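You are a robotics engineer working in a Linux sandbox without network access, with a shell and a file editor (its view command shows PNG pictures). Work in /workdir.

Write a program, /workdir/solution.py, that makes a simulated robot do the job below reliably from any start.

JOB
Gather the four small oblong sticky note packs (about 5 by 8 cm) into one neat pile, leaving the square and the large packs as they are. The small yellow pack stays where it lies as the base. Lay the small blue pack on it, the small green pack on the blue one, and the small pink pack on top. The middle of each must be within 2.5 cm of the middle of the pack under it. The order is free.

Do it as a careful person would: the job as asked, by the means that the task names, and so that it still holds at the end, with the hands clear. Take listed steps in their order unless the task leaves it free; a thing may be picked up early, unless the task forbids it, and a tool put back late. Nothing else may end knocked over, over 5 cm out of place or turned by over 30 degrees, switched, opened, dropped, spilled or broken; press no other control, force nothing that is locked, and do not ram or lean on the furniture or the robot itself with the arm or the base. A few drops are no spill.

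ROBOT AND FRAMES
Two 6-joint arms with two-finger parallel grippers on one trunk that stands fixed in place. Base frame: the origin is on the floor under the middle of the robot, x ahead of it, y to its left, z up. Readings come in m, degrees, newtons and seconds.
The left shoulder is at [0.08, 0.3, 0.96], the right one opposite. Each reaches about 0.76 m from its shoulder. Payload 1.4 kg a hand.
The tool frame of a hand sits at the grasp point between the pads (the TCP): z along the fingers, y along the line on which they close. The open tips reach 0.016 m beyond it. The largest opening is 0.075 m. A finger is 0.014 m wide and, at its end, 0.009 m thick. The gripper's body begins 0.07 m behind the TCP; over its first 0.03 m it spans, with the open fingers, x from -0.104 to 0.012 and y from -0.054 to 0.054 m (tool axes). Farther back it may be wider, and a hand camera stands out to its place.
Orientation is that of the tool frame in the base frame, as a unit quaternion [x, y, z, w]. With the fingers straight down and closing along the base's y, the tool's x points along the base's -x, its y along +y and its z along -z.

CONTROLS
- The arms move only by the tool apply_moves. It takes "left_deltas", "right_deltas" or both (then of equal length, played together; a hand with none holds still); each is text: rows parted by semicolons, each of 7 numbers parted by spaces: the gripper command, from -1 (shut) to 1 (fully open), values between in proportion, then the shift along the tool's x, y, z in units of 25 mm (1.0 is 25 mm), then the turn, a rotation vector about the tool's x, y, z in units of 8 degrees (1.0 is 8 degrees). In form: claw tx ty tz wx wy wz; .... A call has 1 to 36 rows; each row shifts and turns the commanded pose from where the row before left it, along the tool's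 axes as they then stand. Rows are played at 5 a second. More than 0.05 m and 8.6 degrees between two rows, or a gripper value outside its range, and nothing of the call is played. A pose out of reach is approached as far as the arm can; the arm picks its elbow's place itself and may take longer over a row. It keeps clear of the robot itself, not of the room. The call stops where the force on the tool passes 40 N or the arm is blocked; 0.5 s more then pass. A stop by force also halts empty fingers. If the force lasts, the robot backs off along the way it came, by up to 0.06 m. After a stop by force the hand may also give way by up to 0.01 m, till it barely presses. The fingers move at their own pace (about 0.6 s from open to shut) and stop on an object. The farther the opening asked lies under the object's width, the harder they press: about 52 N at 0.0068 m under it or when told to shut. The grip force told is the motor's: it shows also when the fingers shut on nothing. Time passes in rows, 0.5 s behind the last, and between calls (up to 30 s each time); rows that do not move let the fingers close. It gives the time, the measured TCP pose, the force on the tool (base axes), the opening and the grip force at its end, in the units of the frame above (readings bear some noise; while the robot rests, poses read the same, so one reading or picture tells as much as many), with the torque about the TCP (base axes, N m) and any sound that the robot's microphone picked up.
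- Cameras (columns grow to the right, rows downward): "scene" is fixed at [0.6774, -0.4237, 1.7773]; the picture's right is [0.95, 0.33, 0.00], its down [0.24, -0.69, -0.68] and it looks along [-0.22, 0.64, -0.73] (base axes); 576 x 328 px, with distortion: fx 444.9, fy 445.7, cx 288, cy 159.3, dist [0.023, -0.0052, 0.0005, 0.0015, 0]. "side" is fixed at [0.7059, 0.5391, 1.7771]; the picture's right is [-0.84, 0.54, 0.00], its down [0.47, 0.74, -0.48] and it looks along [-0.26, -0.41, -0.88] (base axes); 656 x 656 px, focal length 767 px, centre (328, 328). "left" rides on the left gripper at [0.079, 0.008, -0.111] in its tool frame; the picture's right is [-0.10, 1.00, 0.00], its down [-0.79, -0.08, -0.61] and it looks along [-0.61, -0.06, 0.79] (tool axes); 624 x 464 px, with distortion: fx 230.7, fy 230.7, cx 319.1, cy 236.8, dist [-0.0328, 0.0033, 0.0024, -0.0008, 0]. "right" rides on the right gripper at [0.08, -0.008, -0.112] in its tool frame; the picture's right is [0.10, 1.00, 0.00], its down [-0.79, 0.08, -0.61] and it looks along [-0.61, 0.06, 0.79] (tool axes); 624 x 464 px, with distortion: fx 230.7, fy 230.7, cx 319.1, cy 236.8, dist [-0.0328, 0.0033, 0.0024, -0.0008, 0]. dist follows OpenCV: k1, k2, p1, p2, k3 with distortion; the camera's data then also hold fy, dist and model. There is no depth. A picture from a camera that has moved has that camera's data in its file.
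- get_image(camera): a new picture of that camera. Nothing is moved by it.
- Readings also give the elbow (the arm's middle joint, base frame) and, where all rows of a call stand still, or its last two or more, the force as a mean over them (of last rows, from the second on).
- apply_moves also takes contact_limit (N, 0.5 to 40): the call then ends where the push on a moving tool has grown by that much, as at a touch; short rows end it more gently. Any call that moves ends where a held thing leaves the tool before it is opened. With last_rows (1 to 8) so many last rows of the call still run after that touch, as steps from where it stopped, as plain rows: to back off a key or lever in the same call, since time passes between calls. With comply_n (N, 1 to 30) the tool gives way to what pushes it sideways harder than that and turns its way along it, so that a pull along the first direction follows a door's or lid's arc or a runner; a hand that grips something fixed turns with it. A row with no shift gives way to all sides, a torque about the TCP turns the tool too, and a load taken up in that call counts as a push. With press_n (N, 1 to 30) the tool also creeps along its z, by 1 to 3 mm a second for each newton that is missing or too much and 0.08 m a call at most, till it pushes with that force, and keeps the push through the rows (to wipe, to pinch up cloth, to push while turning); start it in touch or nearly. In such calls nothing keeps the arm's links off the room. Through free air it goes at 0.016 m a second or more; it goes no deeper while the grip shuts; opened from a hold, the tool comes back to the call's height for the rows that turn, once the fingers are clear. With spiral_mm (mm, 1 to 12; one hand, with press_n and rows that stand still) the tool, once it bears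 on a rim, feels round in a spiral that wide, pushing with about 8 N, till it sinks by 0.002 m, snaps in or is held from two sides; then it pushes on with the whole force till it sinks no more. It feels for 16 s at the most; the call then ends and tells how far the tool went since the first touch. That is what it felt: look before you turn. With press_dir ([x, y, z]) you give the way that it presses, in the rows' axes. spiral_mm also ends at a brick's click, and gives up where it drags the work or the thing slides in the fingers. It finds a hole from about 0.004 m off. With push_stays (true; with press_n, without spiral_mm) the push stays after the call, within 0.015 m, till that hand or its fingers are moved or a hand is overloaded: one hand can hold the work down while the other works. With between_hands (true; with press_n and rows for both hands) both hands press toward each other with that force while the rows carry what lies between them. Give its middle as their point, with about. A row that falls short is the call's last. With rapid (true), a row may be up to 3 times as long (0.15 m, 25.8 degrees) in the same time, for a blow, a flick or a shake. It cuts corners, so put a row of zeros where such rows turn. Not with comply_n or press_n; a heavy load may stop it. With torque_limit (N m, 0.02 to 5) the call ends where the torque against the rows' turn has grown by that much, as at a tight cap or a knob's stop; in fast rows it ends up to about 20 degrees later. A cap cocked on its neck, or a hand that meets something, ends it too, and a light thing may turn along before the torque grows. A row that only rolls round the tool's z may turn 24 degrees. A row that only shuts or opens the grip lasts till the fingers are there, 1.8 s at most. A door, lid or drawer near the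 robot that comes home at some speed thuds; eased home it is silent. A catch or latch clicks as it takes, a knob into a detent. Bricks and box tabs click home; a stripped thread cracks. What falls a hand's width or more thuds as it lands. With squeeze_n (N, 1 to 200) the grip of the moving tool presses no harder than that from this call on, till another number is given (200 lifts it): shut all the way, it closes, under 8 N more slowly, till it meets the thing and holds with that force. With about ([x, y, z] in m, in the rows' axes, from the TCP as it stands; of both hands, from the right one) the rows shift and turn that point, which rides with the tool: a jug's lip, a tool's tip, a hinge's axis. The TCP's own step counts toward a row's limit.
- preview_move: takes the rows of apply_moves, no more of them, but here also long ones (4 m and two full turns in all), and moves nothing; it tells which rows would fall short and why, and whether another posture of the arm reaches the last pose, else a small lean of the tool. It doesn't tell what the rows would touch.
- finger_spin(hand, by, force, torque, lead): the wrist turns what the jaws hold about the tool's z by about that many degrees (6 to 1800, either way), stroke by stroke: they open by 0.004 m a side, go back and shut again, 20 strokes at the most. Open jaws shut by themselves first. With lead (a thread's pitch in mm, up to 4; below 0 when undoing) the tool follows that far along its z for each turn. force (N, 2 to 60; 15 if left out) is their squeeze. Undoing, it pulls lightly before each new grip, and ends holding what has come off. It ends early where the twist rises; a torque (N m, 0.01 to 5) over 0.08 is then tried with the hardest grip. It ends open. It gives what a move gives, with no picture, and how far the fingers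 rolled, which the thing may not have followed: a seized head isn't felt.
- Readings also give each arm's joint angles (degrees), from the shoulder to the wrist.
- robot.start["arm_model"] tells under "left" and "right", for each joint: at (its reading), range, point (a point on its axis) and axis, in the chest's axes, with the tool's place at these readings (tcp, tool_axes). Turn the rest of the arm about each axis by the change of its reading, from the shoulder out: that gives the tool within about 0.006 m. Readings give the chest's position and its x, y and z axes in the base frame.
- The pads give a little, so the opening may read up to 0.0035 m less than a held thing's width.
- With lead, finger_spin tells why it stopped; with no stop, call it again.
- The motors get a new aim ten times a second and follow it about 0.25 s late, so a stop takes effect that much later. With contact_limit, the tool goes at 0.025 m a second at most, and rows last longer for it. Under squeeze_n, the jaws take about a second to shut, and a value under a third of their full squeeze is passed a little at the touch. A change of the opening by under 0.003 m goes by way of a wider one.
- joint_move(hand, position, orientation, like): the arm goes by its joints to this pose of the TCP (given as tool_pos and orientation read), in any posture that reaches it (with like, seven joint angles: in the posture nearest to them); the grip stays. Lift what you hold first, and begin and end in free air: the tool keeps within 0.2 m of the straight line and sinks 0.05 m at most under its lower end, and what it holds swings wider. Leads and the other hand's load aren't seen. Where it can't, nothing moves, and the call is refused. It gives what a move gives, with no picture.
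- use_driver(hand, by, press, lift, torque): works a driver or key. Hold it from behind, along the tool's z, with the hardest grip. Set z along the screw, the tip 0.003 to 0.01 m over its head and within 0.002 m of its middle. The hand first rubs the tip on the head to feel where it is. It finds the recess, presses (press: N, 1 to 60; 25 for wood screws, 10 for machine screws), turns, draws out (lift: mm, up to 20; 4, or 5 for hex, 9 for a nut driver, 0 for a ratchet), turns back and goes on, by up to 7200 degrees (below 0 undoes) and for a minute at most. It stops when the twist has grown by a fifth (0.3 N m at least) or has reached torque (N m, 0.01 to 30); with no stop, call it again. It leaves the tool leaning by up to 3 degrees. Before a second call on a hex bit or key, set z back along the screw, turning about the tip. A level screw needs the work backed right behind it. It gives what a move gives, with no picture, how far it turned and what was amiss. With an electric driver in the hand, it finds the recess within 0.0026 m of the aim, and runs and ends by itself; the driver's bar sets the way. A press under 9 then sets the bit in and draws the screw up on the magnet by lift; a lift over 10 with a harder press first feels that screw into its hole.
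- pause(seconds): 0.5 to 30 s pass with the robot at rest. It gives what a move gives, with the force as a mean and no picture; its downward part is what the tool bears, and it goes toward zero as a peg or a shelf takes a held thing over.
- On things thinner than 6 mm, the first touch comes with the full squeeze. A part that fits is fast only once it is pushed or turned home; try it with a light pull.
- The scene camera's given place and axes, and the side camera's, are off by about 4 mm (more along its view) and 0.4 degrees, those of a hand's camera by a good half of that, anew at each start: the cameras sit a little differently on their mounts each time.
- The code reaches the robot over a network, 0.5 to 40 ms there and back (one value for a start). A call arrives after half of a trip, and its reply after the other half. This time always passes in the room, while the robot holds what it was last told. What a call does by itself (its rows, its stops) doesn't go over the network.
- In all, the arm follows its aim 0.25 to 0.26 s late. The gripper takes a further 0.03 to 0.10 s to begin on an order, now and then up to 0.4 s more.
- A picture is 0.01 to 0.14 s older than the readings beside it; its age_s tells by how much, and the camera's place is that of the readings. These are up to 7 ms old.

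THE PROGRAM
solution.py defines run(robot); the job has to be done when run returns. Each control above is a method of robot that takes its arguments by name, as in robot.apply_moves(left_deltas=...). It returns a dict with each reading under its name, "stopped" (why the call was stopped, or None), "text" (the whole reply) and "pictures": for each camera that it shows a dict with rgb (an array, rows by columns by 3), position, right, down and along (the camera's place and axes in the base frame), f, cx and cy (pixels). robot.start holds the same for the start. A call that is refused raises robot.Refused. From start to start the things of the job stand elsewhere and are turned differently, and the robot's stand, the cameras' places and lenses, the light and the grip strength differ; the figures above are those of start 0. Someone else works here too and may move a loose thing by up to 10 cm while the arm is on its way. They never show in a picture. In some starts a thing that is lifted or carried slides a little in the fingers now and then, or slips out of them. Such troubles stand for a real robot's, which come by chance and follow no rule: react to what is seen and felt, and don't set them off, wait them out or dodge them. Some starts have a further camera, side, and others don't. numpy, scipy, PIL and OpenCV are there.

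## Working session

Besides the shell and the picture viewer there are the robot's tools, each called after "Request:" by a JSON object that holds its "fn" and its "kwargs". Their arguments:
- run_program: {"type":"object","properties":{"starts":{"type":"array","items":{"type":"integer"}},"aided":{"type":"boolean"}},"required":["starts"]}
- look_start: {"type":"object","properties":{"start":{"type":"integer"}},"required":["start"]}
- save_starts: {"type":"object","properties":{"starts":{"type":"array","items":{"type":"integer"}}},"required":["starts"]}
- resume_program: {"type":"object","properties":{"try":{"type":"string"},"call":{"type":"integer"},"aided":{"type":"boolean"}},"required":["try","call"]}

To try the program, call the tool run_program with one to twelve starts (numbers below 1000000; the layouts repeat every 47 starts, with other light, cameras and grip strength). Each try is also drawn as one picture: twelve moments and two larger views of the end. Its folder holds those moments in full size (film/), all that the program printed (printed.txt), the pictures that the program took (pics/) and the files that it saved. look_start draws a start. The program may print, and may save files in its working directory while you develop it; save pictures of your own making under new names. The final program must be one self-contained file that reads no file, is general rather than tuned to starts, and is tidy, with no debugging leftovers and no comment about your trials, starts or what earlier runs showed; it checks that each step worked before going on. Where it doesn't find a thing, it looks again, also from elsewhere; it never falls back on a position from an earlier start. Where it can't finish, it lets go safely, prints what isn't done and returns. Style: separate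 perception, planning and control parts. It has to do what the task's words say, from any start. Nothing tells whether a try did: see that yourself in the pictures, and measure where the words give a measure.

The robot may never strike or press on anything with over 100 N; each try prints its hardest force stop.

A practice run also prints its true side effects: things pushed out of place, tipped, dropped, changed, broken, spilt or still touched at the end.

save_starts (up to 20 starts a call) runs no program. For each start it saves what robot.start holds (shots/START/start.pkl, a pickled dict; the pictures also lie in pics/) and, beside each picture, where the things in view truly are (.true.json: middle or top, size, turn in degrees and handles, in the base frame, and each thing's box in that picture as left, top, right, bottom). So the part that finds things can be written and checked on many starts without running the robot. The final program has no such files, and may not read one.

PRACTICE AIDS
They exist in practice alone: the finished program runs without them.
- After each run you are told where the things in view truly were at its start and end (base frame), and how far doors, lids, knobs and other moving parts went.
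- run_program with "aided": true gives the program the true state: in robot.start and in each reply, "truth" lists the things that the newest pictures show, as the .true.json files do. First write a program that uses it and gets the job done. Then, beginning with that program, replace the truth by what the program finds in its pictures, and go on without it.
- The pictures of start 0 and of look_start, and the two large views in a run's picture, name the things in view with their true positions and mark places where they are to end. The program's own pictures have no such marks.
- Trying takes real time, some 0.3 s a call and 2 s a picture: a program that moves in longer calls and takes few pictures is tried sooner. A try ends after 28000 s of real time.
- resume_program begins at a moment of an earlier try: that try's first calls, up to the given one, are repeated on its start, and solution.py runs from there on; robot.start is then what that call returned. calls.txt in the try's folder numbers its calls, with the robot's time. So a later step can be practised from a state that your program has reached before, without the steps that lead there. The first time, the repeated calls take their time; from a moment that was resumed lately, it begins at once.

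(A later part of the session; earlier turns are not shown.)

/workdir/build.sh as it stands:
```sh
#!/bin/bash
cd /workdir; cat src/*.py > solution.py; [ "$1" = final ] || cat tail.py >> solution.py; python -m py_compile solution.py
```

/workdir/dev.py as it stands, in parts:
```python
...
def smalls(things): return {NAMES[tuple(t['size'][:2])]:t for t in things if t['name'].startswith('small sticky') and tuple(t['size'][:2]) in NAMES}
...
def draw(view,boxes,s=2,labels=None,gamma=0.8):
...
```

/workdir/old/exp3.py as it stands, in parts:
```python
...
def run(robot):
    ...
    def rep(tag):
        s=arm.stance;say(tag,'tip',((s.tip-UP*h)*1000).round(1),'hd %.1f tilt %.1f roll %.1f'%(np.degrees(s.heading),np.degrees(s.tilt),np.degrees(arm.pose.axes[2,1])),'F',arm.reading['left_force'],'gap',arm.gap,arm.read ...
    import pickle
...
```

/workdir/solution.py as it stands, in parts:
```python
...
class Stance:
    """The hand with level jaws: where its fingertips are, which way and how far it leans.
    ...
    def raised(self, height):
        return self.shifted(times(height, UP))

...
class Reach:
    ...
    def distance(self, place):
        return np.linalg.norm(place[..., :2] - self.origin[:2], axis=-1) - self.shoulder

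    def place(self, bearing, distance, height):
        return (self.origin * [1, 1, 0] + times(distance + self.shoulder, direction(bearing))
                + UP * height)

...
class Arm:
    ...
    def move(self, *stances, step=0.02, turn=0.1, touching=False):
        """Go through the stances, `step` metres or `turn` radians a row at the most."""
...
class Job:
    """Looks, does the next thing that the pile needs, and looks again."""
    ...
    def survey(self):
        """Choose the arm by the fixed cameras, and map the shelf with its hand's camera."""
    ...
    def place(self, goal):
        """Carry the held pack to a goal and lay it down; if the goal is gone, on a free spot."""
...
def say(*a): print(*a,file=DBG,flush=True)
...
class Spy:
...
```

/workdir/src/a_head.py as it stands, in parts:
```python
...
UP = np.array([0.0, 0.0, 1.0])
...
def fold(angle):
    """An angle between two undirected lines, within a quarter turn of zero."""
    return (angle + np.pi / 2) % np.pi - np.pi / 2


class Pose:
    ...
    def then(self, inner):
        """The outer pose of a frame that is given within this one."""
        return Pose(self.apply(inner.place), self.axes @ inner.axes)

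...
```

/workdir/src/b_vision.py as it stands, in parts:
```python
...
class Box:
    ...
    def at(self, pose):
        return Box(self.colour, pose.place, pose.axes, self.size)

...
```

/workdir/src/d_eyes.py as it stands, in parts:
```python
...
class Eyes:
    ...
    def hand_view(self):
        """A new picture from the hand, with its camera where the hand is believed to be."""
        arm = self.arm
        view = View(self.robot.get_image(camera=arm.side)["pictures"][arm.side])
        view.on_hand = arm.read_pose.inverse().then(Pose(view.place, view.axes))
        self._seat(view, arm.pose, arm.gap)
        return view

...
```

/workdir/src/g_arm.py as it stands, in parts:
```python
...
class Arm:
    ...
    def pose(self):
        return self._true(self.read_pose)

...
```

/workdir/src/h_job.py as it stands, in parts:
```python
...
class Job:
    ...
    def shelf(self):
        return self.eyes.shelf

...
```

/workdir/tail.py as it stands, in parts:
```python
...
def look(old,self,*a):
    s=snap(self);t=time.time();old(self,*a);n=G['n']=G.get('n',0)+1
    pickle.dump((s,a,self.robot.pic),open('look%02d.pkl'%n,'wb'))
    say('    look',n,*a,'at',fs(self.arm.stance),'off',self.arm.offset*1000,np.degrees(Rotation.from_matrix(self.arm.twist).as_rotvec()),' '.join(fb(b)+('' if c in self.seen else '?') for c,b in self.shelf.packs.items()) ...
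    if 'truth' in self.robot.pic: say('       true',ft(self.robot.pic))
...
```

```bash
cd /workdir; for d in $(ls -dt runs/*|head -2); do echo $d; cut -c1-230 $d/dbg.txt | head -70; done
```

```text
runs/010_start0
start b[531 244 0 y0 l0] y[642 382 0 y-82 l0] g[546 113 0 y-79 l0] p[544 385 0 y-90 l0]
== survey
    chart 0.9280 mount [ 3.9 -1.2 -4.8] ('0.9226', 'y[646 385 0 y-82 l0] b[531 247 0 y-0 l0] g[548 114 0 y-79 l0] p[550 386 0 y90 l0]') 11.6s
   plan_grasp -> ((531 247 1.5 h-2 t48) 0.0750) 0.1s
== pick b[531 247 0 y-0 l0] (531 247 1.5 h-2 t48) 0.0750
    look 1 at (525 246 39.5 h-2 t46) off [-1.9  2.7  1.8] [-0.7  0.4 -0.1] y[646 384 0 y-82 l0] b[531 247 0 y-1 l0] g[549 113 0 y-80 l0] p[550 387 0 y-90 l0]   2.9s
       true b[531 244 0 y0 l0] y[642 382 0 y-82 l0] g[546 113 0 y-79 l0] p[544 385 0 y-90 l0]
     settle (531 247 17.5 h-3 t48) at (531 248 17.7 h-3 t48) gap 75.0 sl 129 t26
    look 2 at (530 249 19.4 h-3 t48) off [-2.1  3.3  3.5] [-0.5  0.5 -0.1] y[645 383 0 y-83 l0] b[531 247 0 y-1 l0] g[549 113 0 y-80 l0] p[550 388 0 y89 l0]   1.9s
       true b[531 244 0 y0 l0] y[642 382 0 y-82 l0] g[546 113 0 y-79 l0] p[544 385 0 y-90 l0]
     settle (531 247 17.5 h-3 t48) at (530 248 18.5 h-2 t48) gap 75.0 sl 129 t27
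     lower (531 247 1.5 h-3 t48) at (531 248 1.3 h-3 t48) gap 75.0 sl 134 t29
     set_opening 0.0000 at (532 248 1.6 h-3 t48) gap 52.3 sl 134 t30
== place .
    look 3 at (649 383 58.3 h-35 t49) off [-0.2  4.   3.2] [-1.1 -0.1  0.3] y[648 385 0 y-82 l0] g[548 111 0 y-80 l0] p[549 388 0 y90 l0]  held b[638 387 57 y-35 l4] 2.1s
       true b[647 379 57 y-35 l2] y[642 382 0 y-82 l0] g[546 113 0 y-79 l0] p[544 385 0 y-90 l0]
     settle (655 394 22.4 h42 t46) at (655 393 23.6 h41 t45) gap 52.3 sl 11 t38
    look 4 at (654 389 23.4 h41 t45) off [-1.5 -0.4  3. ] [-1.8 -0.5 -0.3] y[649 385 0 y-82 l0] g[548 111 0 y-80 l0]? p[549 388 0 y90 l0]  held b[673 400 18 y41 l1] 2.7s
       true b[655 391 21 y41 l3] y[642 382 0 y-82 l0] g[546 113 0 y-79 l0] p[544 385 0 y-90 l0]
     settle (632 370 27.3 h52 t46) at (632 370 22.2 h52 t45) gap 52.3 sl 9 t42
    look 5 at (632 372 19.2 h52 t46) off [-1.6  1.5  0. ] [-0.8 -0.2 -0.2] g[548 111 0 y-80 l0]? y[556 652 -3 y-76 l6] p[547 389 0 y89 l0]  held b[655 397 12 y53 l2] 3.1s
       true b[633 372 19 y53 l2] y[642 382 0 y-82 l0] g[546 113 0 y-79 l0] p[544 385 0 y-90 l0]
    look 6 at (543 615 52.6 h74 t45) off [-1.6  1.5  0. ] [-0.8 -0.2 -0.2] g[548 111 0 y-80 l0]? p[547 389 0 y89 l0]? LOST ['yellow'] held b[556 643 44 y74 l2] 2.8s
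       true b[546 615 51 y74 l4] y[642 382 0 y-82 l0] g[546 113 0 y-79 l0] p[544 385 0 y-90 l0]
    STOPPED stopped in row 11 (left hand): the held thing left the tool; the commanded pose is now the measured one (592 435 40.2 h14 t44) 0.0 [-1.7, 0.1, -0.8]
== inspect b[622 439 31 y15 l2]
    look 7 None at (577 433 71.9 h14 t36) off [-1.6  3.4  1.5] [-1.1 -0.5  0.2] g[548 111 0 y-80 l0]? p[547 389 0 y89 l0] y[646 387 0 y-82 l0] b[591 445 8 y17 l10]   3.3s
       true b[591 441 7 y18 l10] y[642 382 0 y-82 l0] g[546 113 0 y-79 l0] p[544 385 0 y-90 l0]
   plan_grasp -> ((568 438 13.2 h37 t44) 0.0750) 0.1s
== pick b[591 445 8 y17 l10] (568 438 13.2 h37 t44) 0.0750
    look 8 at (569 435 34.7 h36 t42) off [-2.4  3.6  0.9] [-1.4 -0.6  0. ] g[548 111 0 y-80 l0]? p[547 389 0 y89 l0] y[646 387 0 y-83 l0] LOST ['blue']  3.1s
       true b[591 441 7 y18 l10] y[642 382 0 y-82 l0] g[546 113 0 y-79 l0] p[544 385 0 y-90 l0]
== seek
    look 9 at (473 283 125.9 h-2 t29) off [-2.8  5.4  2.5] [-1.2 -0.2  0.3] g[548 111 0 y-80 l0] p[547 389 0 y89 l0] y[645 386 0 y-82 l0] LOST ['blue']  2.7s
       true b[591 441 7 y18 l10] y[642 382 0 y-82 l0] g[546 113 0 y-79 l0] p[544 385 0 y-90 l0]
    look 10 at (493 352 124.9 h-4 t30) off [-0.2  7.5 -0.7] [-1.8 -0.6  0. ] g[548 113 0 y-80 l0] p[547 389 0 y90 l0] y[645 386 0 y-82 l0] b[595 444 1 y15 l5]   3.5s
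       true b[591 441 7 y18 l10] y[642 382 0 y-82 l0] g[546 113 0 y-79 l0] p[544 385 0 y-90 l0]
   plan_grasp -> None 0.1s
== push b[595 444 1 y15 l5]
   plan_push -> ((597 398 0.0 h10 t44) (598 437 0.0 h10 t44) b[595 476 0 y16 l0]) 2.1s
    look 11 at (596 391 50.7 h8 t44) off [-3.2  2.1  2. ] [-1.9 -0.1 -0.9] g[548 113 0 y-80 l0]? p[547 389 0 y89 l0] y[645 385 0 y-82 l0] b[596 445 1 y16 l5]   2.4s
       true b[591 441 7 y18 l10] y[642 382 0 y-82 l0] g[546 113 0 y-79 l0] p[544 385 0 y-90 l0]
     settle (599 399 21.1 h11 t44) at (599 399 21.1 h11 t44) gap 0.0 sl 75 t70
    look 12 at (599 398 21.5 h11 t44) off [-3.2  0.9  2.4] [-1.1 -0.3 -0.9] g[548 113 0 y-80 l0]? p[547 389 0 y89 l0] y[645 385 0 y-82 l0] LOST ['blue']  2.6s
       true b[591 441 7 y18 l10] y[642 382 0 y-82 l0] g[546 113 0 y-79 l0] p[544 385 0 y-90 l0]
== seek
    look 13 at (478 286 121.0 h-2 t29) off [-2.   5.8  1.7] [-1.4 -0.2  0.3] g[548 112 0 y-80 l0] p[547 389 0 y89 l0] y[645 386 0 y-82 l0] b[599 448 -2 y14 l5]   2.8s
       true b[591 441 7 y18 l10] y[642 382 0 y-82 l0] g[546 113 0 y-79 l0] p[544 385 0 y-90 l0]
   plan_grasp -> None 0.1s
== push b[599 448 -2 y14 l5]
   plan_push -> ((598 402 0.0 h11 t44) (599 438 0.0 h11 t44) b[600 477 0 y12 l0]) 2.1s
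    look 14 at (592 395 57.6 h10 t45) off [-4.6  1.5  2. ] [-1.3 -0.4  0.1] g[548 112 0 y-80 l0]? p[546 388 0 y90 l0] y[645 386 0 y-82 l0] b[602 450 -2 y12 l5]   2.3s
       true b[591 441 7 y18 l10] y[642 382 0 y-82 l0] g[546 113 0 y-79 l0] p[544 385 0 y-90 l0]
     settle (599 404 18.4 h9 t44) at (598 403 15.4 h9 t43) gap 0.0 sl 73 t86
    look 15 at (598 404 15.3 h9 t43) off [-4.5  1.9  2. ] [-1.2 -0.1  0.3] g[548 112 0 y-80 l0]? p[546 388 0 y90 l0] y[644 386 0 y-82 l0] LOST ['blue']  3.0s
       true b[591 441 7 y18 l10] y[642 382 0 y-82 l0] g[546 113 0 y-79 l0] p[544 385 0 y-90 l0]
== seek
    look 16 at (476 284 115.0 h-3 t29) off [-2.7  4.5  2. ] [-1.2 -0.2  0.6] g[548 112 0 y-80 l0] p[546 388 0 y90 l0] y[644 386 0 y-82 l0] b[596 447 -0 y15 l5]   2.7s
       true b[591 441 7 y18 l10] y[642 382 0 y-82 l0] g[546 113 0 y-79 l0] p[544 385 0 y-90 l0]
   plan_grasp -> None 0.1s
== push b[596 447 -0 y15 l5]
   plan_push -> ((600 401 0.0 h11 t44) (597 437 0.0 h11 t44) b[595 476 0 y14 l0]) 2.2s
    look 17 at (592 395 54.2 h11 t45) off [-5.7  1.1  2.3] [-1.1 -0.6  0.6] g[548 112 0 y-80 l0]? p[545 387 0 y-90 l0] y[644 386 0 y-82 l0] b[599 449 -0 y13 l5]   2.2s
       true b[591 441 7 y18 l10] y[642 382 0 y-82 l0] g[546 113 0 y-79 l0] p[544 385 0 y-90 l0]
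     settle (600 403 19.9 h9 t44) at (599 403 16.2 h9 t43) gap 0.0 sl 70 t100
    look 18 at (599 404 15.9 h9 t43) off [-5.6  2.4  2. ] [-1.3 -0.1  0.9] g[548 112 0 y-80 l0]? p[545 387 0 y-90 l0] y[644 386 0 y-82 l0] LOST ['blue']  2.9s
       true b[591 441 7 y18 l10] y[642 382 0 y-82 l0] g[546 113 0 y-79 l0] p[544 385 0 y-90 l0]
== seek
    look 19 at (476 280 116.1 h-3 t29) off [-3.7  3.4  2. ] [-1.1 -0.3  0.9] g[548 111 0 y-80 l0] p[546 388 0 y-89 l0] y[644 386 0 y-81 l0] b[595 447 0 y15 l5]   3.0s
       true b[591 441 7 y18 l10] y[642 382 0 y-82 l0] g[546 113 0 y-79 l0] p[544 385 0 y-90 l0]
runs/010_start1
start b[652 181 0 y84 l0] y[687 336 0 y72 l0] g[579 -10 0 y1 l0] p[594 335 0 y-90 l0]
== survey
    chart 0.9319 mount [-3.6  0.6  2.1] ('0.9197', 'y[683 336 0 y72 l0] b[653 179 0 y84 l0] g[576 -13 0 y1 l0] p[596 334 0 y-90 l0]') 9.8s
   plan_grasp -> None 0.1s
== push b[653 179 0 y84 l0]
   plan_push -> ((700 201 0.0 h-9 t49) (645 216 0.0 h-9 t49) b[622 179 0 y-62 l0]) 2.0s
    look 1 at (701 204 43.2 h-9 t50) off [-0.8  0.1 -5.9] [-1.5  1.3 -0.9] y[683 336 0 y72 l0] b[653 178 0 y85 l0] g[576 -13 0 y1 l0]? p[596 334 0 y-90 l0]?   2.4s
       true b[652 181 0 y84 l0] y[687 336 0 y72 l0] g[579 -10 0 y1 l0] p[594 335 0 y-90 l0]
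     settle (700 201 16.0 h-9 t49) at (700 201 18.5 h-9 t49) gap 0.1 sl 13 t29
    look 2 at (701 204 17.2 h-9 t49) off [-0.4  3.9 -7.1] [-1.4  2.  -1. ] y[683 336 0 y72 l0] b[653 178 0 y85 l0] g[576 -13 0 y1 l0]? p[596 334 0 y-90 l0]?   1.6s
       true b[652 181 0 y84 l0] y[687 336 0 y72 l0] g[579 -10 0 y1 l0] p[594 335 0 y-90 l0]
     settle (700 201 16.0 h-9 t49) at (700 202 15.1 h-9 t49) gap 0.1 sl 14 t30
     lower (700 201 0.0 h-9 t49) at (700 200 0.1 h-8 t49) gap 0.1 sl 21 t32
     sweep (700 201 0.0 h-9 t49) (645 216 0.0 h-9 t49) at (648 212 4.7 h-8 t50) gap 0.1 sl 73 t36
    look 3 blue at (647 209 40.8 h-8 t50) off [-1.1  2.2 -6.7] [-1.4  1.6 -0.9] y[683 336 0 y72 l0] g[576 -13 0 y1 l0]? p[596 334 0 y-90 l0] b[623 172 0 y-70 l0]   2.4s
       true b[622 175 0 y-70 l0] y[687 336 0 y72 l0] g[579 -10 0 y1 l0] p[594 335 0 y-90 l0]
   plan_grasp -> ((623 172 1.5 h-64 t48) 0.0750) 0.1s
== pick b[623 172 0 y-70 l0] (623 172 1.5 h-64 t48) 0.0750
    look 4 at (619 168 60.1 h-64 t49) off [-4.8  0.2 -9.9] [-1.9  2.8 -1. ] y[683 336 0 y72 l0]? g[576 -13 0 y1 l0] p[596 334 0 y-90 l0]? b[623 172 0 y-70 l0]   1.8s
       true b[622 175 0 y-70 l0] y[687 336 0 y72 l0] g[579 -10 0 y1 l0] p[594 335 0 y-90 l0]
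     settle (623 172 17.5 h-64 t48) at (624 173 24.1 h-64 t48) gap 74.7 sl 7 t45
    look 5 at (628 173 32.4 h-64 t50) off [-1.7  0.7 -1.9] [-2.5  0.7 -0.8] y[683 336 0 y72 l0]? g[576 -13 0 y1 l0] p[596 334 0 y-90 l0]? b[622 172 0 y-70 l0]   1.7s
       true b[622 175 0 y-70 l0] y[687 336 0 y72 l0] g[579 -10 0 y1 l0] p[594 335 0 y-90 l0]
     settle (622 172 17.5 h-64 t48) at (623 172 17.3 h-64 t48) gap 74.7 sl 6 t48
     lower (622 172 1.5 h-64 t48) at (621 171 1.1 h-64 t48) gap 74.7 sl 13 t50
     set_opening 0.0000 at (621 171 6.4 h-64 t48) gap 52.7 sl 12 t51
== place .
    look 6 at (685 331 56.2 h28 t49) off [-0.3  0.3 -8.8] [-2.2  1.6 -1.2] y[684 336 0 y72 l0] g[576 -13 0 y1 l0]? p[596 334 0 y-89 l0]  held b[694 335 54 y28 l2] 2.0s
       true b[689 333 54 y28 l2] y[687 336 0 y72 l0] g[579 -10 0 y1 l0] p[594 335 0 y-90 l0]
     settle (676 332 24.5 h31 t47) at (677 331 29.8 h31 t47) gap 52.7 sl 8 t60
    look 7 at (678 334 31.3 h32 t47) off [ 0.8  2.3 -7.4] [-2.1  1.4 -0.8] y[684 337 0 y72 l0] g[576 -13 0 y1 l0]? p[596 333 0 y-90 l0]  held b[691 342 29 y30 l2] 2.1s
       true b[681 336 31 y32 l1] y[687 336 0 y72 l0] g[579 -10 0 y1 l0] p[594 335 0 y-90 l0]
     settle (671 329 25.6 h29 t45) at (670 329 25.7 h30 t45) gap 52.7 sl 12 t62
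    look 8 at (670 329 25.8 h30 t45) off [ 0.4  2.2 -7.3] [-2.1  1.3 -0.6] y[685 337 0 y73 l0] g[576 -13 0 y1 l0]? p[596 333 0 y-89 l0]  held b[683 336 23 y28 l1] 2.0s
       true b[674 331 25 y30 l2] y[687 336 0 y72 l0] g[579 -10 0 y1 l0] p[594 335 0 y-90 l0]
     lower (672 330 13.4 h31 t45) at (672 330 25.5 h31 t46) gap 52.7 sl 11 t64
     set_opening 0.0750 at (673 329 26.3 h31 t46) gap 74.5 sl 10 t65
== inspect b[685 336 10 y29 l0] blue
    look 9 blue at (627 328 56.8 h4 t35) off [-0.9 -0.9 -5.1] [-2.5  0.6 -0.2] y[684 337 0 y72 l0] g[576 -13 0 y1 l0]? p[596 333 0 y-89 l0] b[677 331 10 y32 l0]   2.6s
       true b[676 331 10 y31 l0] y[687 336 0 y72 l0] g[579 -10 0 y1 l0] p[594 335 0 y-90 l0]
   plan_grasp -> ((576 -13 1.5 h-1 t48) 0.0750) 0.1s
== pick g[576 -13 0 y1 l0] (576 -13 1.5 h-1 t48) 0.0750
    look 10 at (576 -8 48.8 h-3 t49) off [-0.4  1.5 -9. ] [-0.1  0.8 -1.3] y[684 337 0 y72 l0]? g[576 -13 0 y1 l0] p[596 333 0 y-89 l0]? b[677 331 10 y32 l0]?   2.6s
       true b[676 331 10 y31 l0] y[687 336 0 y72 l0] g[579 -10 0 y1 l0] p[594 335 0 y-90 l0]
     settle (576 -13 17.5 h-1 t48) at (576 -13 17.3 h-1 t48) gap 74.5 sl 20 t75
    look 11 at (577 -12 17.5 h-2 t48) off [ 0.2  2.6 -8.8] [-0.7  0.6 -1.9] y[684 337 0 y72 l0]? g[576 -13 0 y1 l0] p[596 333 0 y-89 l0]? b[677 331 10 y32 l0]?   1.7s
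       true b[676 331 10 y31 l0] y[687 336 0 y72 l0] g[579 -10 0 y1 l0] p[594 335 0 y-90 l0]
     lower (576 -13 1.5 h-1 t48) at (577 -14 0.6 h-1 t48) gap 74.5 sl 24 t76
     set_opening 0.0000 at (578 -13 1.2 h-1 t48) gap 52.6 sl 24 t78
== place .
    look 12 at (678 331 51.1 h26 t48) off [-0.9  0.6 -4.3] [-2.9  0.2 -1.4] y[686 337 0 y73 l0] p[596 333 0 y-89 l0] b[676 330 10 y31 l0]  held g[691 337 48 y26 l3] 1.9s
       true b[676 331 10 y31 l0] y[687 336 0 y72 l0] g[682 332 49 y27 l1] p[594 335 0 y-90 l0]
     settle (668 328 35.6 h23 t45) at (666 327 34.7 h23 t45) gap 52.6 sl 11 t87
    look 13 at (666 327 32.6 h23 t44) off [-0.1  0.5 -6.3] [-2.5  1.1 -0.9] y[686 337 0 y73 l0]? p[596 333 0 y-89 l0] b[676 330 10 y31 l0]  held g[680 333 28 y23 l0] 1.9s
       true b[676 331 10 y31 l0] y[688 336 0 y72 l0] g[669 329 32 y24 l2] p[594 335 0 y-90 l0]
     lower (667 328 24.9 h23 t44) at (667 326 24.6 h23 t44) gap 52.6 sl 17 t89
     set_opening 0.0750 at (668 326 27.7 h23 t45) gap 74.5 sl 16 t90
== inspect g[681 332 20 y23 l0] green
    look 14 green at (622 328 59.5 h4 t33) off [-0.7 -0.4 -5.3] [-2.6  1.2 -0.1] y[686 337 0 y73 l0]? p[596 333 0 y-89 l0] g[696 318 3 y27 l5] LOST ['blue']  3.3s
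       true b[676 331 10 y31 l0] y[688 336 0 y72 l0] g[669 327 20 y23 l0] p[594 335 0 y-90 l0]
== seek
    look 15 at (519 321 122.0 h2 t31) off [-1.3 -1.4 -7.8] [-2.7 -0.3 -0.4] y[685 336 0 y73 l0] p[597 333 0 y-89 l0] g[695 318 3 y27 l5] LOST ['blue']  2.9s
       true b[676 331 10 y31 l0] y[688 336 0 y72 l0] g[669 327 20 y23 l0] p[594 335 0 y-90 l0]
    look 16 at (523 403 127.3 h3 t30) off [-0.6 -1.6 -5.8] [-2.7 -0.4  0.3] y[684 338 0 y74 l0] p[597 335 0 y-89 l0] g[695 315 3 y27 l5] LOST ['blue']  3.2s
       true b[676 331 10 y31 l0] y[688 336 0 y72 l0] g[669 327 20 y23 l0] p[594 335 0 y-90 l0]
    look 17 at (534 229 122.2 h0 t29) off [-0.5 -9.2 -7.4] [-4.5 -0.1 -1.6] p[597 335 0 y-89 l0] g[695 315 3 y27 l5] y[704 450 19 y-5 l9] LOST ['blue']  4.2s
       true b[676 331 10 y31 l0] y[688 336 0 y72 l0] g[669 327 20 y23 l0] p[594 335 0 y-90 l0]
    look 18 at (518 323 106.8 h3 t28) off [  0.4  -7.1 -10. ] [-4.9 -0.7 -0.7] p[597 335 0 y-88 l0] g[694 315 3 y27 l5] y[572 460 39 y-84 l8] LOST ['blue']  4.5s
       true b[676 331 10 y31 l0] y[688 336 0 y72 l0] g[669 327 20 y23 l0] p[594 335 0 y-90 l0]
    look 19 at (497 490 129.7 h14 t30) off [-0.8 -1.8 -8.2] [-3.9 -0.5  0.5] p[597 335 0 y-88 l0] g[701 311 0 y17 l0] y[574 810 12 y13 l8] LOST ['blue']  4.5s
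```

```bash
cd /workdir; cat >> dev.py <<'E'
np.set_printoptions(suppress=True,precision=1,linewidth=200)
def fb(b,h=0.92): return '%s[%.0f %.0f %.0f y%.0f l%.0f]'%(b.colour[0],*(b.foot[:2]*1000),(b.foot[2]-h)*1000,np.degrees(fold(b.yaw)),np.degrees(b.lean))
def ft(r): return ' '.join('%s[%.0f %.0f %.0f y%.0f l%.0f]'%(c[0],t['centre'][0]*1000,t['centre'][1]*1000,t['centre'][2]*1000-925,np.degrees(fold(np.radians(t['yaw']))),t['tilt']) for c,t in smalls(r.get('truth',[])).items())
class Fake:
    def __init__(self,pic): self.pic=pic
    def get_image(self,**k): return self.pic
def load_look(run,n):
    d=f'/workdir/runs/{run}';s,a,pic=pickle.load(open(f'{d}/look{n:02d}.pkl','rb'));e=pickle.loads(s);sh=pickle.load(open(f'{d}/shelf.pkl','rb'))
    e.shelf.taken,e.shelf.clearance,e.shelf.brink=sh.taken,sh.clearance,sh.brink;e.robot=Fake(pic);return e,a,pic
def state(e):
    h=e.shelf.height;s=e.arm.stance
    return 'tip %s '%((s.tip-UP*h)*1000).round()+' '.join(fb(b,h)+('' if c in e.seen else '?') for c,b in e.shelf.packs.items())+(' LOST %s'%list(e.lost) if e.lost else '')+(' held '+fb(e.held.at(e.arm.pose.then(e.held.pose)),h) if e.held is not None else '')
def shown(e,s=2):
    v=e.hand_view();B=list(e.shelf.packs.values())+([e.held.at(e.arm.pose.then(e.held.pose))] if e.held is not None else [])
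    return draw(v,B,s)[::-1,::-1]
E
cat > rl.py <<'E'
# replay looks: rl.py RUN n n n ... ; -b shows the state before the look
from dev import *
ims=[];run=sys.argv[1];before='-b' in sys.argv
for n in [a for a in sys.argv[2:] if a[0]!='-']:
    if ':' in n: run,n=n.split(':')
    e,a,pic=load_look(run,int(n));t=time.time()
    if not before: e.look(*a)
    print(run,n,state(e),'%.1fs'%(time.time()-t));print('    true',ft(pic))
    im=shown(e)[330:850,220:1020].copy();cv2.putText(im,f'{run} {n}',(5,510),0,0.6,(0,255,255),1);ims.append(im)
while len(ims)%2: ims.append(ims[0]*0)
cv2.imwrite('m.png',np.vstack([np.hstack(ims[k:k+2]) for k in range(0,len(ims),2)]))
E
python rl.py 010_start0 3 4 5 8 010_start1:13 14
```

```text
010_start0 3 tip [649. 383.  58.] y[648 385 0 y-82 l0] g[548 111 0 y-80 l0] p[549 388 0 y90 l0] held b[638 387 57 y-35 l4] 0.4s
    true b[647 379 57 y-35 l2] y[642 382 0 y-82 l0] g[546 113 0 y-79 l0] p[544 385 0 y-90 l0]
010_start0 4 tip [654. 389.  23.] y[649 385 0 y-82 l0] g[548 111 0 y-80 l0]? p[549 388 0 y90 l0] held b[673 400 18 y41 l1] 0.4s
    true b[655 391 21 y41 l3] y[642 382 0 y-82 l0] g[546 113 0 y-79 l0] p[544 385 0 y-90 l0]
010_start0 5 tip [632. 372.  19.] g[548 111 0 y-80 l0]? y[556 652 -3 y-76 l6] p[547 389 0 y89 l0] held b[655 397 12 y53 l2] 1.8s
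    true b[633 372 19 y53 l2] y[642 382 0 y-82 l0] g[546 113 0 y-79 l0] p[544 385 0 y-90 l0]
010_start0 8 tip [569. 435.  35.] g[548 111 0 y-80 l0]? p[547 389 0 y89 l0] y[646 387 0 y-83 l0] LOST ['blue'] 1.2s
    true b[591 441 7 y18 l10] y[642 382 0 y-82 l0] g[546 113 0 y-79 l0] p[544 385 0 y-90 l0]
010_start1 13 tip [666. 327.  33.] y[686 337 0 y73 l0]? p[596 333 0 y-89 l0] b[676 330 10 y31 l0] held g[680 333 28 y23 l0] 0.3s
    true b[676 331 10 y31 l0] y[688 336 0 y72 l0] g[669 329 32 y24 l2] p[594 335 0 y-90 l0]
010_start1 14 tip [622. 328.  59.] y[686 337 0 y73 l0]? p[596 333 0 y-89 l0] g[696 318 3 y27 l5] LOST ['blue'] 1.9s
    true b[676 331 10 y31 l0] y[688 336 0 y72 l0] g[669 327 20 y23 l0] p[594 335 0 y-90 l0]
```

View /workdir/m.png

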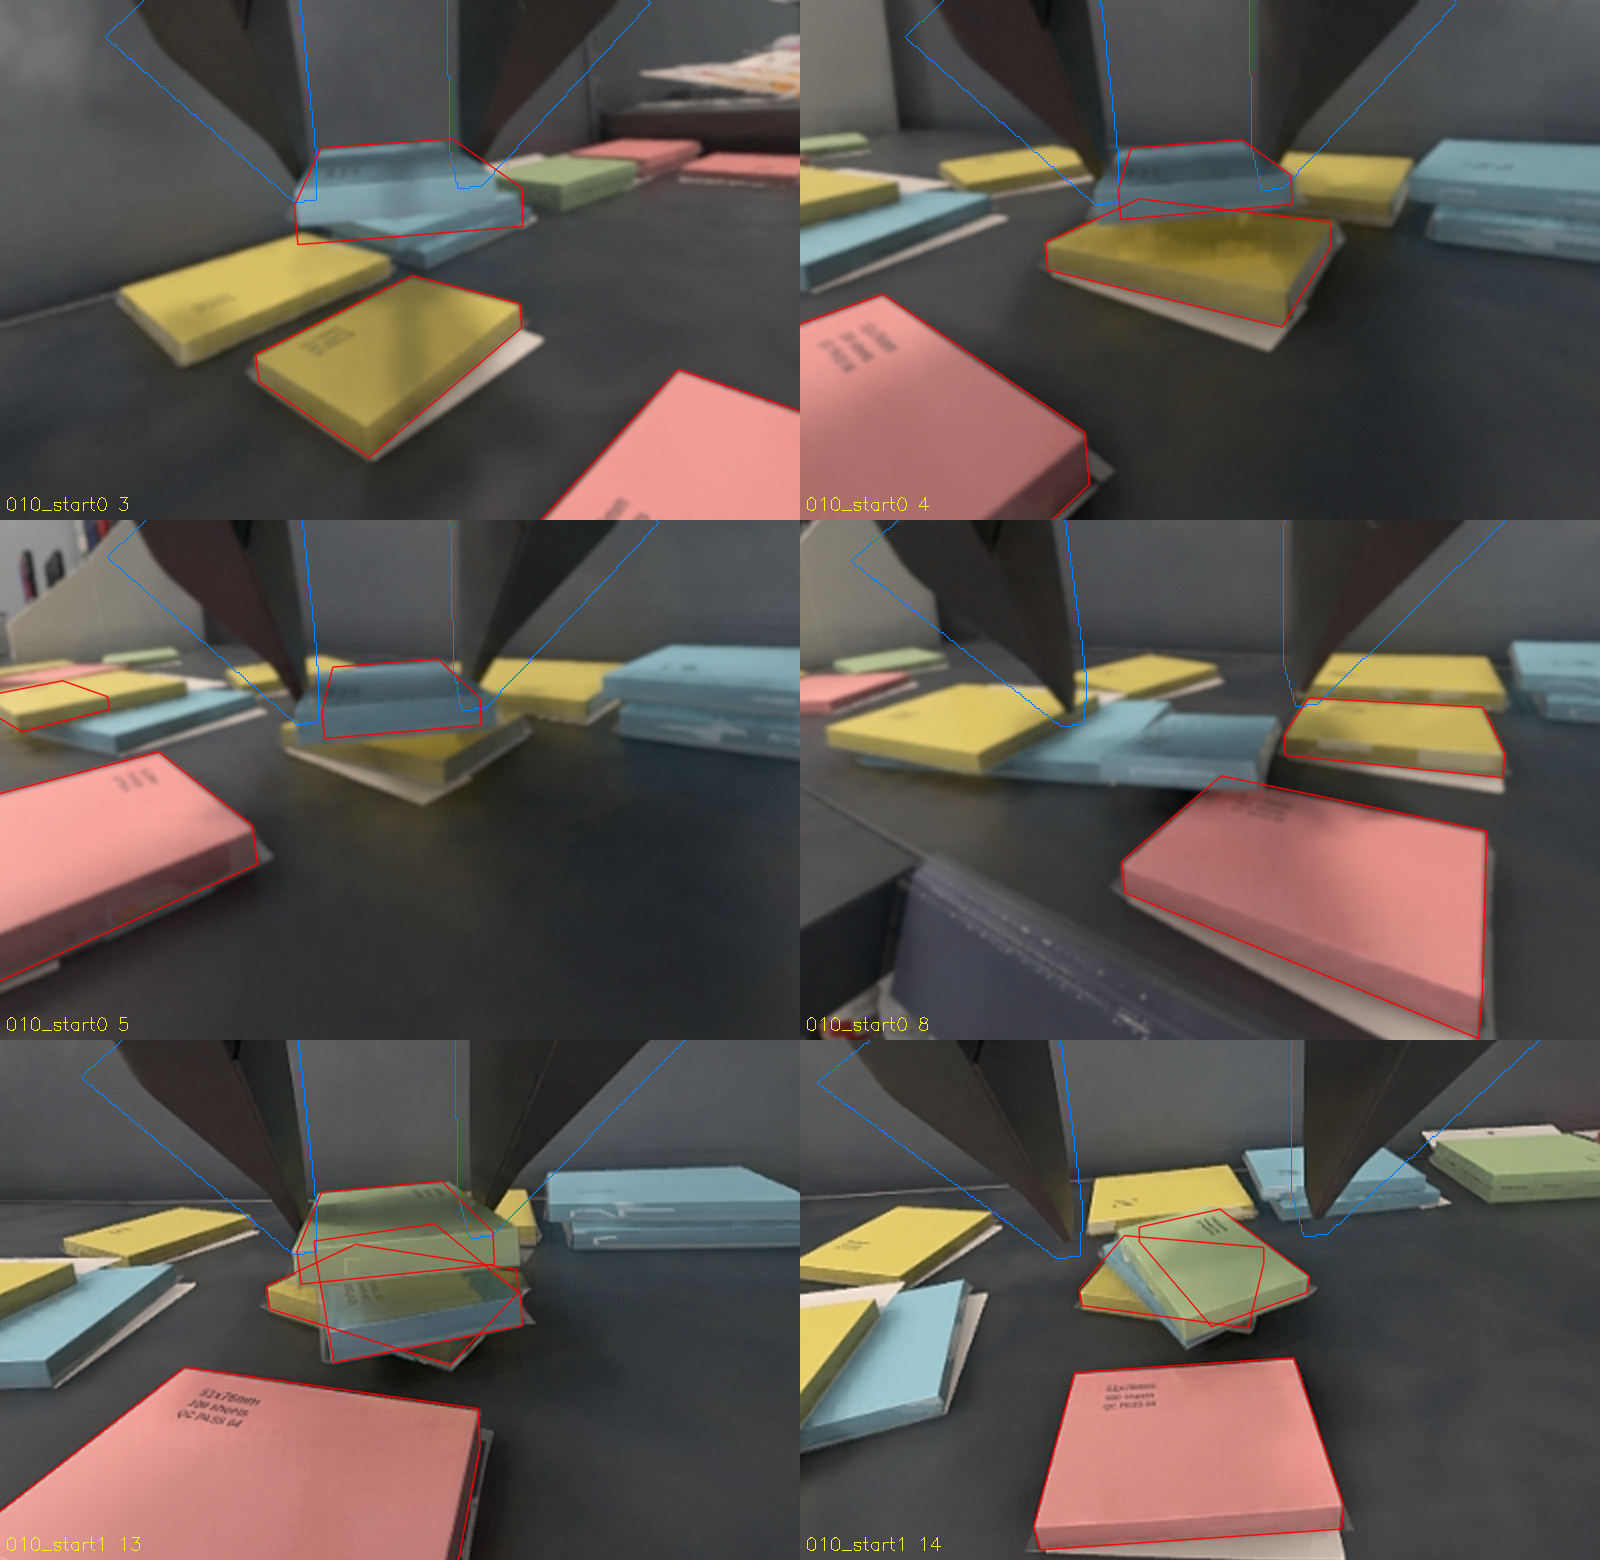

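```bash
cd /workdir; cat > exp.py <<'E'
def run(robot):
    job=Job(Spy(robot));job.survey();arm=job.arm;h=job.shelf.height
    cmd=[None]
    def rep(tag,z):
        s=arm.stance;r=arm.reading
        say(tag,'cmd %.0f'%z,'z %.1f r %.1f tilt %.1f'%((s.tip[2]-h)*1000,arm.reach.distance(s.tip)*1000,np.degrees(s.tilt)),'Fz',r['left_force'][2],np.array(r['left_joint angles'])[[1,3,4]])
    for r in (0.59,0.50):
        s0=Stance(arm.reach.place(-0.2,r,h+0.06),-0.2,np.radians(47));arm.move(s0);s0=arm.stance;z=0;rep('r %.2f'%r,z)
        for dz,step in [(-4,.005)]*8+[(0,1)]+[(4,.005)]*8+[(0,1)]+[(-15,.005)]*2+[(0,1)]+[(15,.005)]*2+[(-30,.002),(0,1),(30,.002),(-30,.015),(0,1),(30,.015)]:
            z+=dz;arm.move(s0.raised(z/1000),step=step,touching=True);rep('%3d'%dz,z)
        arm.aim=arm.read_pose
E
./build.sh; cat exp.py >> solution.py; python rl.py 010_start1 4 5
```

```text
010_start1 4 tip [619. 168.  60.] y[683 336 0 y72 l0]? g[576 -13 0 y1 l0] p[596 334 0 y-90 l0]? b[623 172 0 y-70 l0] 0.3s
    true b[622 175 0 y-70 l0] y[687 336 0 y72 l0] g[579 -10 0 y1 l0] p[594 335 0 y-90 l0]
010_start1 5 tip [628. 173.  32.] y[683 336 0 y72 l0]? g[576 -13 0 y1 l0] p[596 334 0 y-90 l0]? b[622 172 0 y-70 l0] 0.2s
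    true b[622 175 0 y-70 l0] y[687 336 0 y72 l0] g[579 -10 0 y1 l0] p[594 335 0 y-90 l0]
```

Request:
{"fn": "run_program", "kwargs": {"starts": [1]}}

```text
start 1: the program ran to its end; ended at 85 s after 67 calls; force stops 0; side effects: none; picture: runs/011_start1/film.png
truly, at the start (base frame, m): small sticky note pack middle [0.652, 0.181, 0.925], turned -96.0 degrees; small sticky note pack middle [0.687, 0.336, 0.925], turned 72.0 degrees; small sticky note pack middle [0.579, -0.01, 0.925], turned -179.0 degrees; small sticky note pack middle [0.594, 0.335, 0.925], turned -90.0 degrees; bottle cap middle [0.595, 0.315, 0.826], turned -87.0 degrees; bottle cap middle [0.595, 0.251, 0.826], turned -91.0 degrees; bottle cap middle [0.595, 0.188, 0.826], turned -89.0 degrees; face mask pouch middle [0.636, -0.238, 1.003], turned -94.0 degrees; rice wine bottle middle [0.595, 0.315, 0.731], turned -87.0 degrees; face mask pouch middle [0.643, -0.346, 1.001], turned -98.0 degrees; rice wine bottle middle [0.595, 0.251, 0.731], turned -91.0 degrees; bottle cap middle [0.595, 0.124, 0.826], turned -94.0 degrees; bottle cap middle [0.647, 0.208, 0.826], turned -90.0 degrees; rice wine bottle middle [0.595, 0.188, 0.731], turned -89.0 degrees; bottle cap middle [0.647, 0.143, 0.826], turned -86.0 degrees; extra large sticky note pack middle [0.635, 0.486, 0.925], turned -73.0 degrees
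truly, at the end (base frame, m): small sticky note pack middle [0.652, 0.181, 0.925], turned -96.0 degrees; small sticky note pack middle [0.687, 0.336, 0.925], turned 72.0 degrees; small sticky note pack middle [0.579, -0.01, 0.925], turned -179.0 degrees; small sticky note pack middle [0.594, 0.335, 0.925], turned -90.0 degrees; bottle cap middle [0.595, 0.188, 0.826], turned -89.0 degrees; bottle cap middle [0.595, 0.251, 0.826], turned -91.0 degrees; bottle cap middle [0.595, 0.124, 0.826], turned -94.0 degrees; bottle cap middle [0.647, 0.208, 0.826], turned -90.0 degrees; bottle cap middle [0.647, 0.143, 0.826], turned -86.0 degrees; bottle cap middle [0.595, 0.315, 0.826], turned -87.0 degrees; bottle cap middle [0.595, 0.061, 0.826], turned -85.0 degrees; bottle cap middle [0.647, 0.079, 0.826], turned -90.0 degrees; large sticky note pack middle [0.788, 0.222, 0.925], turned -85.0 degrees; large sticky note pack middle [0.793, 0.229, 0.935], turned -90.0 degrees; large sticky note pack middle [0.794, 0.089, 0.936], turned -94.0 degrees; bottle cap middle [0.647, 0.014, 0.826], turned -86.0 degrees
```

```bash
cd /workdir; d=$(ls -dt runs/*|head -1); cut -c1-100 $d/dbg.txt
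```

```text
== survey
    chart 0.9319 mount [-3.6  0.6  2.1] ('0.9198', 'y[682 339 0 y72 l0] b[652 181 0 y84 l0] g[576 -1
r 0.59 cmd 0 z 59.3 r 586.3 tilt 46.3 Fz -1.4 [43.4 51.7 36.6]
 -4 cmd -4 z 55.2 r 588.5 tilt 46.7 Fz 1.8 [43.4 52.9 35. ]
 -4 cmd -8 z 51.7 r 589.0 tilt 46.7 Fz 2.4 [43.4 53.7 34.2]
 -4 cmd -12 z 44.8 r 588.2 tilt 46.3 Fz 1.9 [43.4 55.  33.3]
 -4 cmd -16 z 42.8 r 589.4 tilt 46.6 Fz 1.4 [43.4 55.6 32.3]
 -4 cmd -20 z 35.8 r 588.7 tilt 46.3 Fz 1.7 [43.4 57.  31.3]
 -4 cmd -24 z 32.3 r 589.1 tilt 46.3 Fz 1.4 [43.4 57.8 30.4]
 -4 cmd -28 z 26.9 r 589.4 tilt 46.3 Fz 1.6 [43.4 59.  29.3]
 -4 cmd -32 z 24.9 r 589.8 tilt 46.3 Fz 1.3 [43.5 59.5 28.6]
  0 cmd -32 z 24.9 r 589.7 tilt 46.3 Fz 2.6 [43.5 59.5 28.6]
  4 cmd -28 z 24.9 r 589.5 tilt 46.3 Fz -0.8 [43.4 59.5 28.7]
  4 cmd -24 z 28.7 r 589.4 tilt 46.3 Fz -2.4 [43.4 58.6 29.6]
  4 cmd -20 z 32.0 r 588.9 tilt 46.3 Fz -1.9 [43.4 57.9 30.4]
  4 cmd -16 z 37.5 r 589.4 tilt 46.4 Fz -4.0 [43.4 56.7 31.3]
  4 cmd -12 z 41.4 r 588.8 tilt 46.3 Fz -2.1 [43.4 55.8 32.3]
  4 cmd -8 z 47.4 r 589.5 tilt 46.7 Fz -1.4 [43.4 54.7 33.2]
  4 cmd -4 z 56.1 r 590.2 tilt 47.2 Fz -1.2 [43.4 53.  34.4]
  4 cmd 0 z 58.5 r 589.0 tilt 47.0 Fz -3.3 [43.4 52.3 35.3]
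  0 cmd 0 z 58.6 r 589.1 tilt 47.0 Fz -2.3 [43.4 52.3 35.3]
-15 cmd -15 z 42.5 r 588.7 tilt 46.3 Fz 1.8 [43.4 55.6 32.6]
-15 cmd -30 z 24.3 r 588.5 tilt 46.1 Fz 0.5 [43.5 59.4 29. ]
  0 cmd -30 z 24.3 r 588.5 tilt 46.1 Fz 1.3 [43.5 59.4 29. ]
 15 cmd -15 z 37.6 r 588.6 tilt 46.3 Fz -1.8 [43.4 56.6 31.6]
 15 cmd 0 z 60.2 r 589.1 tilt 47.1 Fz -4.2 [43.4 51.9 35.6]
-30 cmd -30 z 25.8 r 589.5 tilt 46.2 Fz 3.1 [43.4 59.3 29. ]
  0 cmd -30 z 24.8 r 588.8 tilt 46.2 Fz 1.2 [43.5 59.3 29. ]
 30 cmd 0 z 61.1 r 589.3 tilt 47.1 Fz 0.4 [43.3 51.9 35.5]
-30 cmd -30 z 23.4 r 588.0 tilt 45.9 Fz 1.1 [43.4 59.5 29. ]
  0 cmd -30 z 23.4 r 588.0 tilt 45.9 Fz 1.5 [43.4 59.5 29. ]
 30 cmd 0 z 59.0 r 589.2 tilt 47.0 Fz 0.2 [43.3 52.3 35.3]
r 0.50 cmd 0 z 53.1 r 500.6 tilt 45.7 Fz 2.3 [21.3 87.1 23.8]
 -4 cmd -4 z 49.9 r 500.5 tilt 45.7 Fz 0.8 [21.3 87.9 23.1]
 -4 cmd -8 z 46.5 r 500.7 tilt 45.8 Fz 1.2 [21.3 88.7 22.1]
 -4 cmd -12 z 42.0 r 500.0 tilt 45.7 Fz 2.9 [21.3 89.7 21.1]
 -4 cmd -16 z 39.3 r 499.7 tilt 45.8 Fz 1.2 [21.3 90.4 20.4]
 -4 cmd -20 z 37.7 r 500.7 tilt 46.3 Fz 0.3 [21.3 90.9 19.4]
 -4 cmd -24 z 34.5 r 500.7 tilt 46.3 Fz 0.8 [21.3 91.7 18.5]
 -4 cmd -28 z 30.3 r 499.8 tilt 46.3 Fz 0.7 [21.4 92.6 17.8]
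 -4 cmd -32 z 29.2 r 500.8 tilt 46.6 Fz 2.4 [21.4 93.1 16.9]
  0 cmd -32 z 29.4 r 501.0 tilt 46.7 Fz 1.9 [21.4 93.1 16.9]
  4 cmd -28 z 29.4 r 500.7 tilt 46.6 Fz -0.4 [21.3 93.1 17. ]
  4 cmd -24 z 28.8 r 499.0 tilt 46.2 Fz -2.2 [21.3 93.  17.5]
  4 cmd -20 z 32.6 r 499.9 tilt 46.2 Fz -2.5 [21.3 92.  18.4]
  4 cmd -16 z 35.7 r 499.4 tilt 46.0 Fz -3.5 [21.3 91.3 19.4]
  4 cmd -12 z 38.1 r 499.3 tilt 45.8 Fz -2.8 [21.3 90.6 20.2]
  4 cmd -8 z 42.1 r 499.9 tilt 45.8 Fz -1.8 [21.3 89.8 21.1]
  4 cmd -4 z 44.3 r 499.3 tilt 45.6 Fz -4.2 [21.3 89.1 22. ]
  4 cmd 0 z 48.4 r 500.0 tilt 45.7 Fz -1.5 [21.3 88.3 22.7]
  0 cmd 0 z 48.5 r 500.1 tilt 45.7 Fz -2.2 [21.3 88.2 22.7]
-15 cmd -15 z 41.5 r 500.7 tilt 46.1 Fz 2.2 [21.3 90.  20.5]
-15 cmd -30 z 31.4 r 501.3 tilt 46.7 Fz 1.4 [21.3 92.7 17.3]
  0 cmd -30 z 31.4 r 501.3 tilt 46.7 Fz 2.1 [21.3 92.7 17.3]
 15 cmd -15 z 35.4 r 498.8 tilt 45.8 Fz -2.1 [21.3 91.3 19.5]
 15 cmd 0 z 48.9 r 500.0 tilt 45.7 Fz -1.5 [21.3 88.1 22.9]
-30 cmd -30 z 32.4 r 501.6 tilt 46.7 Fz 1.7 [21.3 92.5 17.4]
  0 cmd -30 z 32.2 r 501.7 tilt 46.7 Fz 1.5 [21.3 92.6 17.2]
 30 cmd 0 z 49.0 r 499.8 tilt 45.7 Fz -2.7 [21.2 88.2 22.9]
-30 cmd -30 z 32.8 r 501.7 tilt 46.7 Fz 2.1 [21.3 92.5 17.4]
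  0 cmd -30 z 32.7 r 501.7 tilt 46.7 Fz 1.5 [21.3 92.5 17.4]
 30 cmd 0 z 48.2 r 499.1 tilt 45.5 Fz -3.4 [21.2 88.3 22.9]
```

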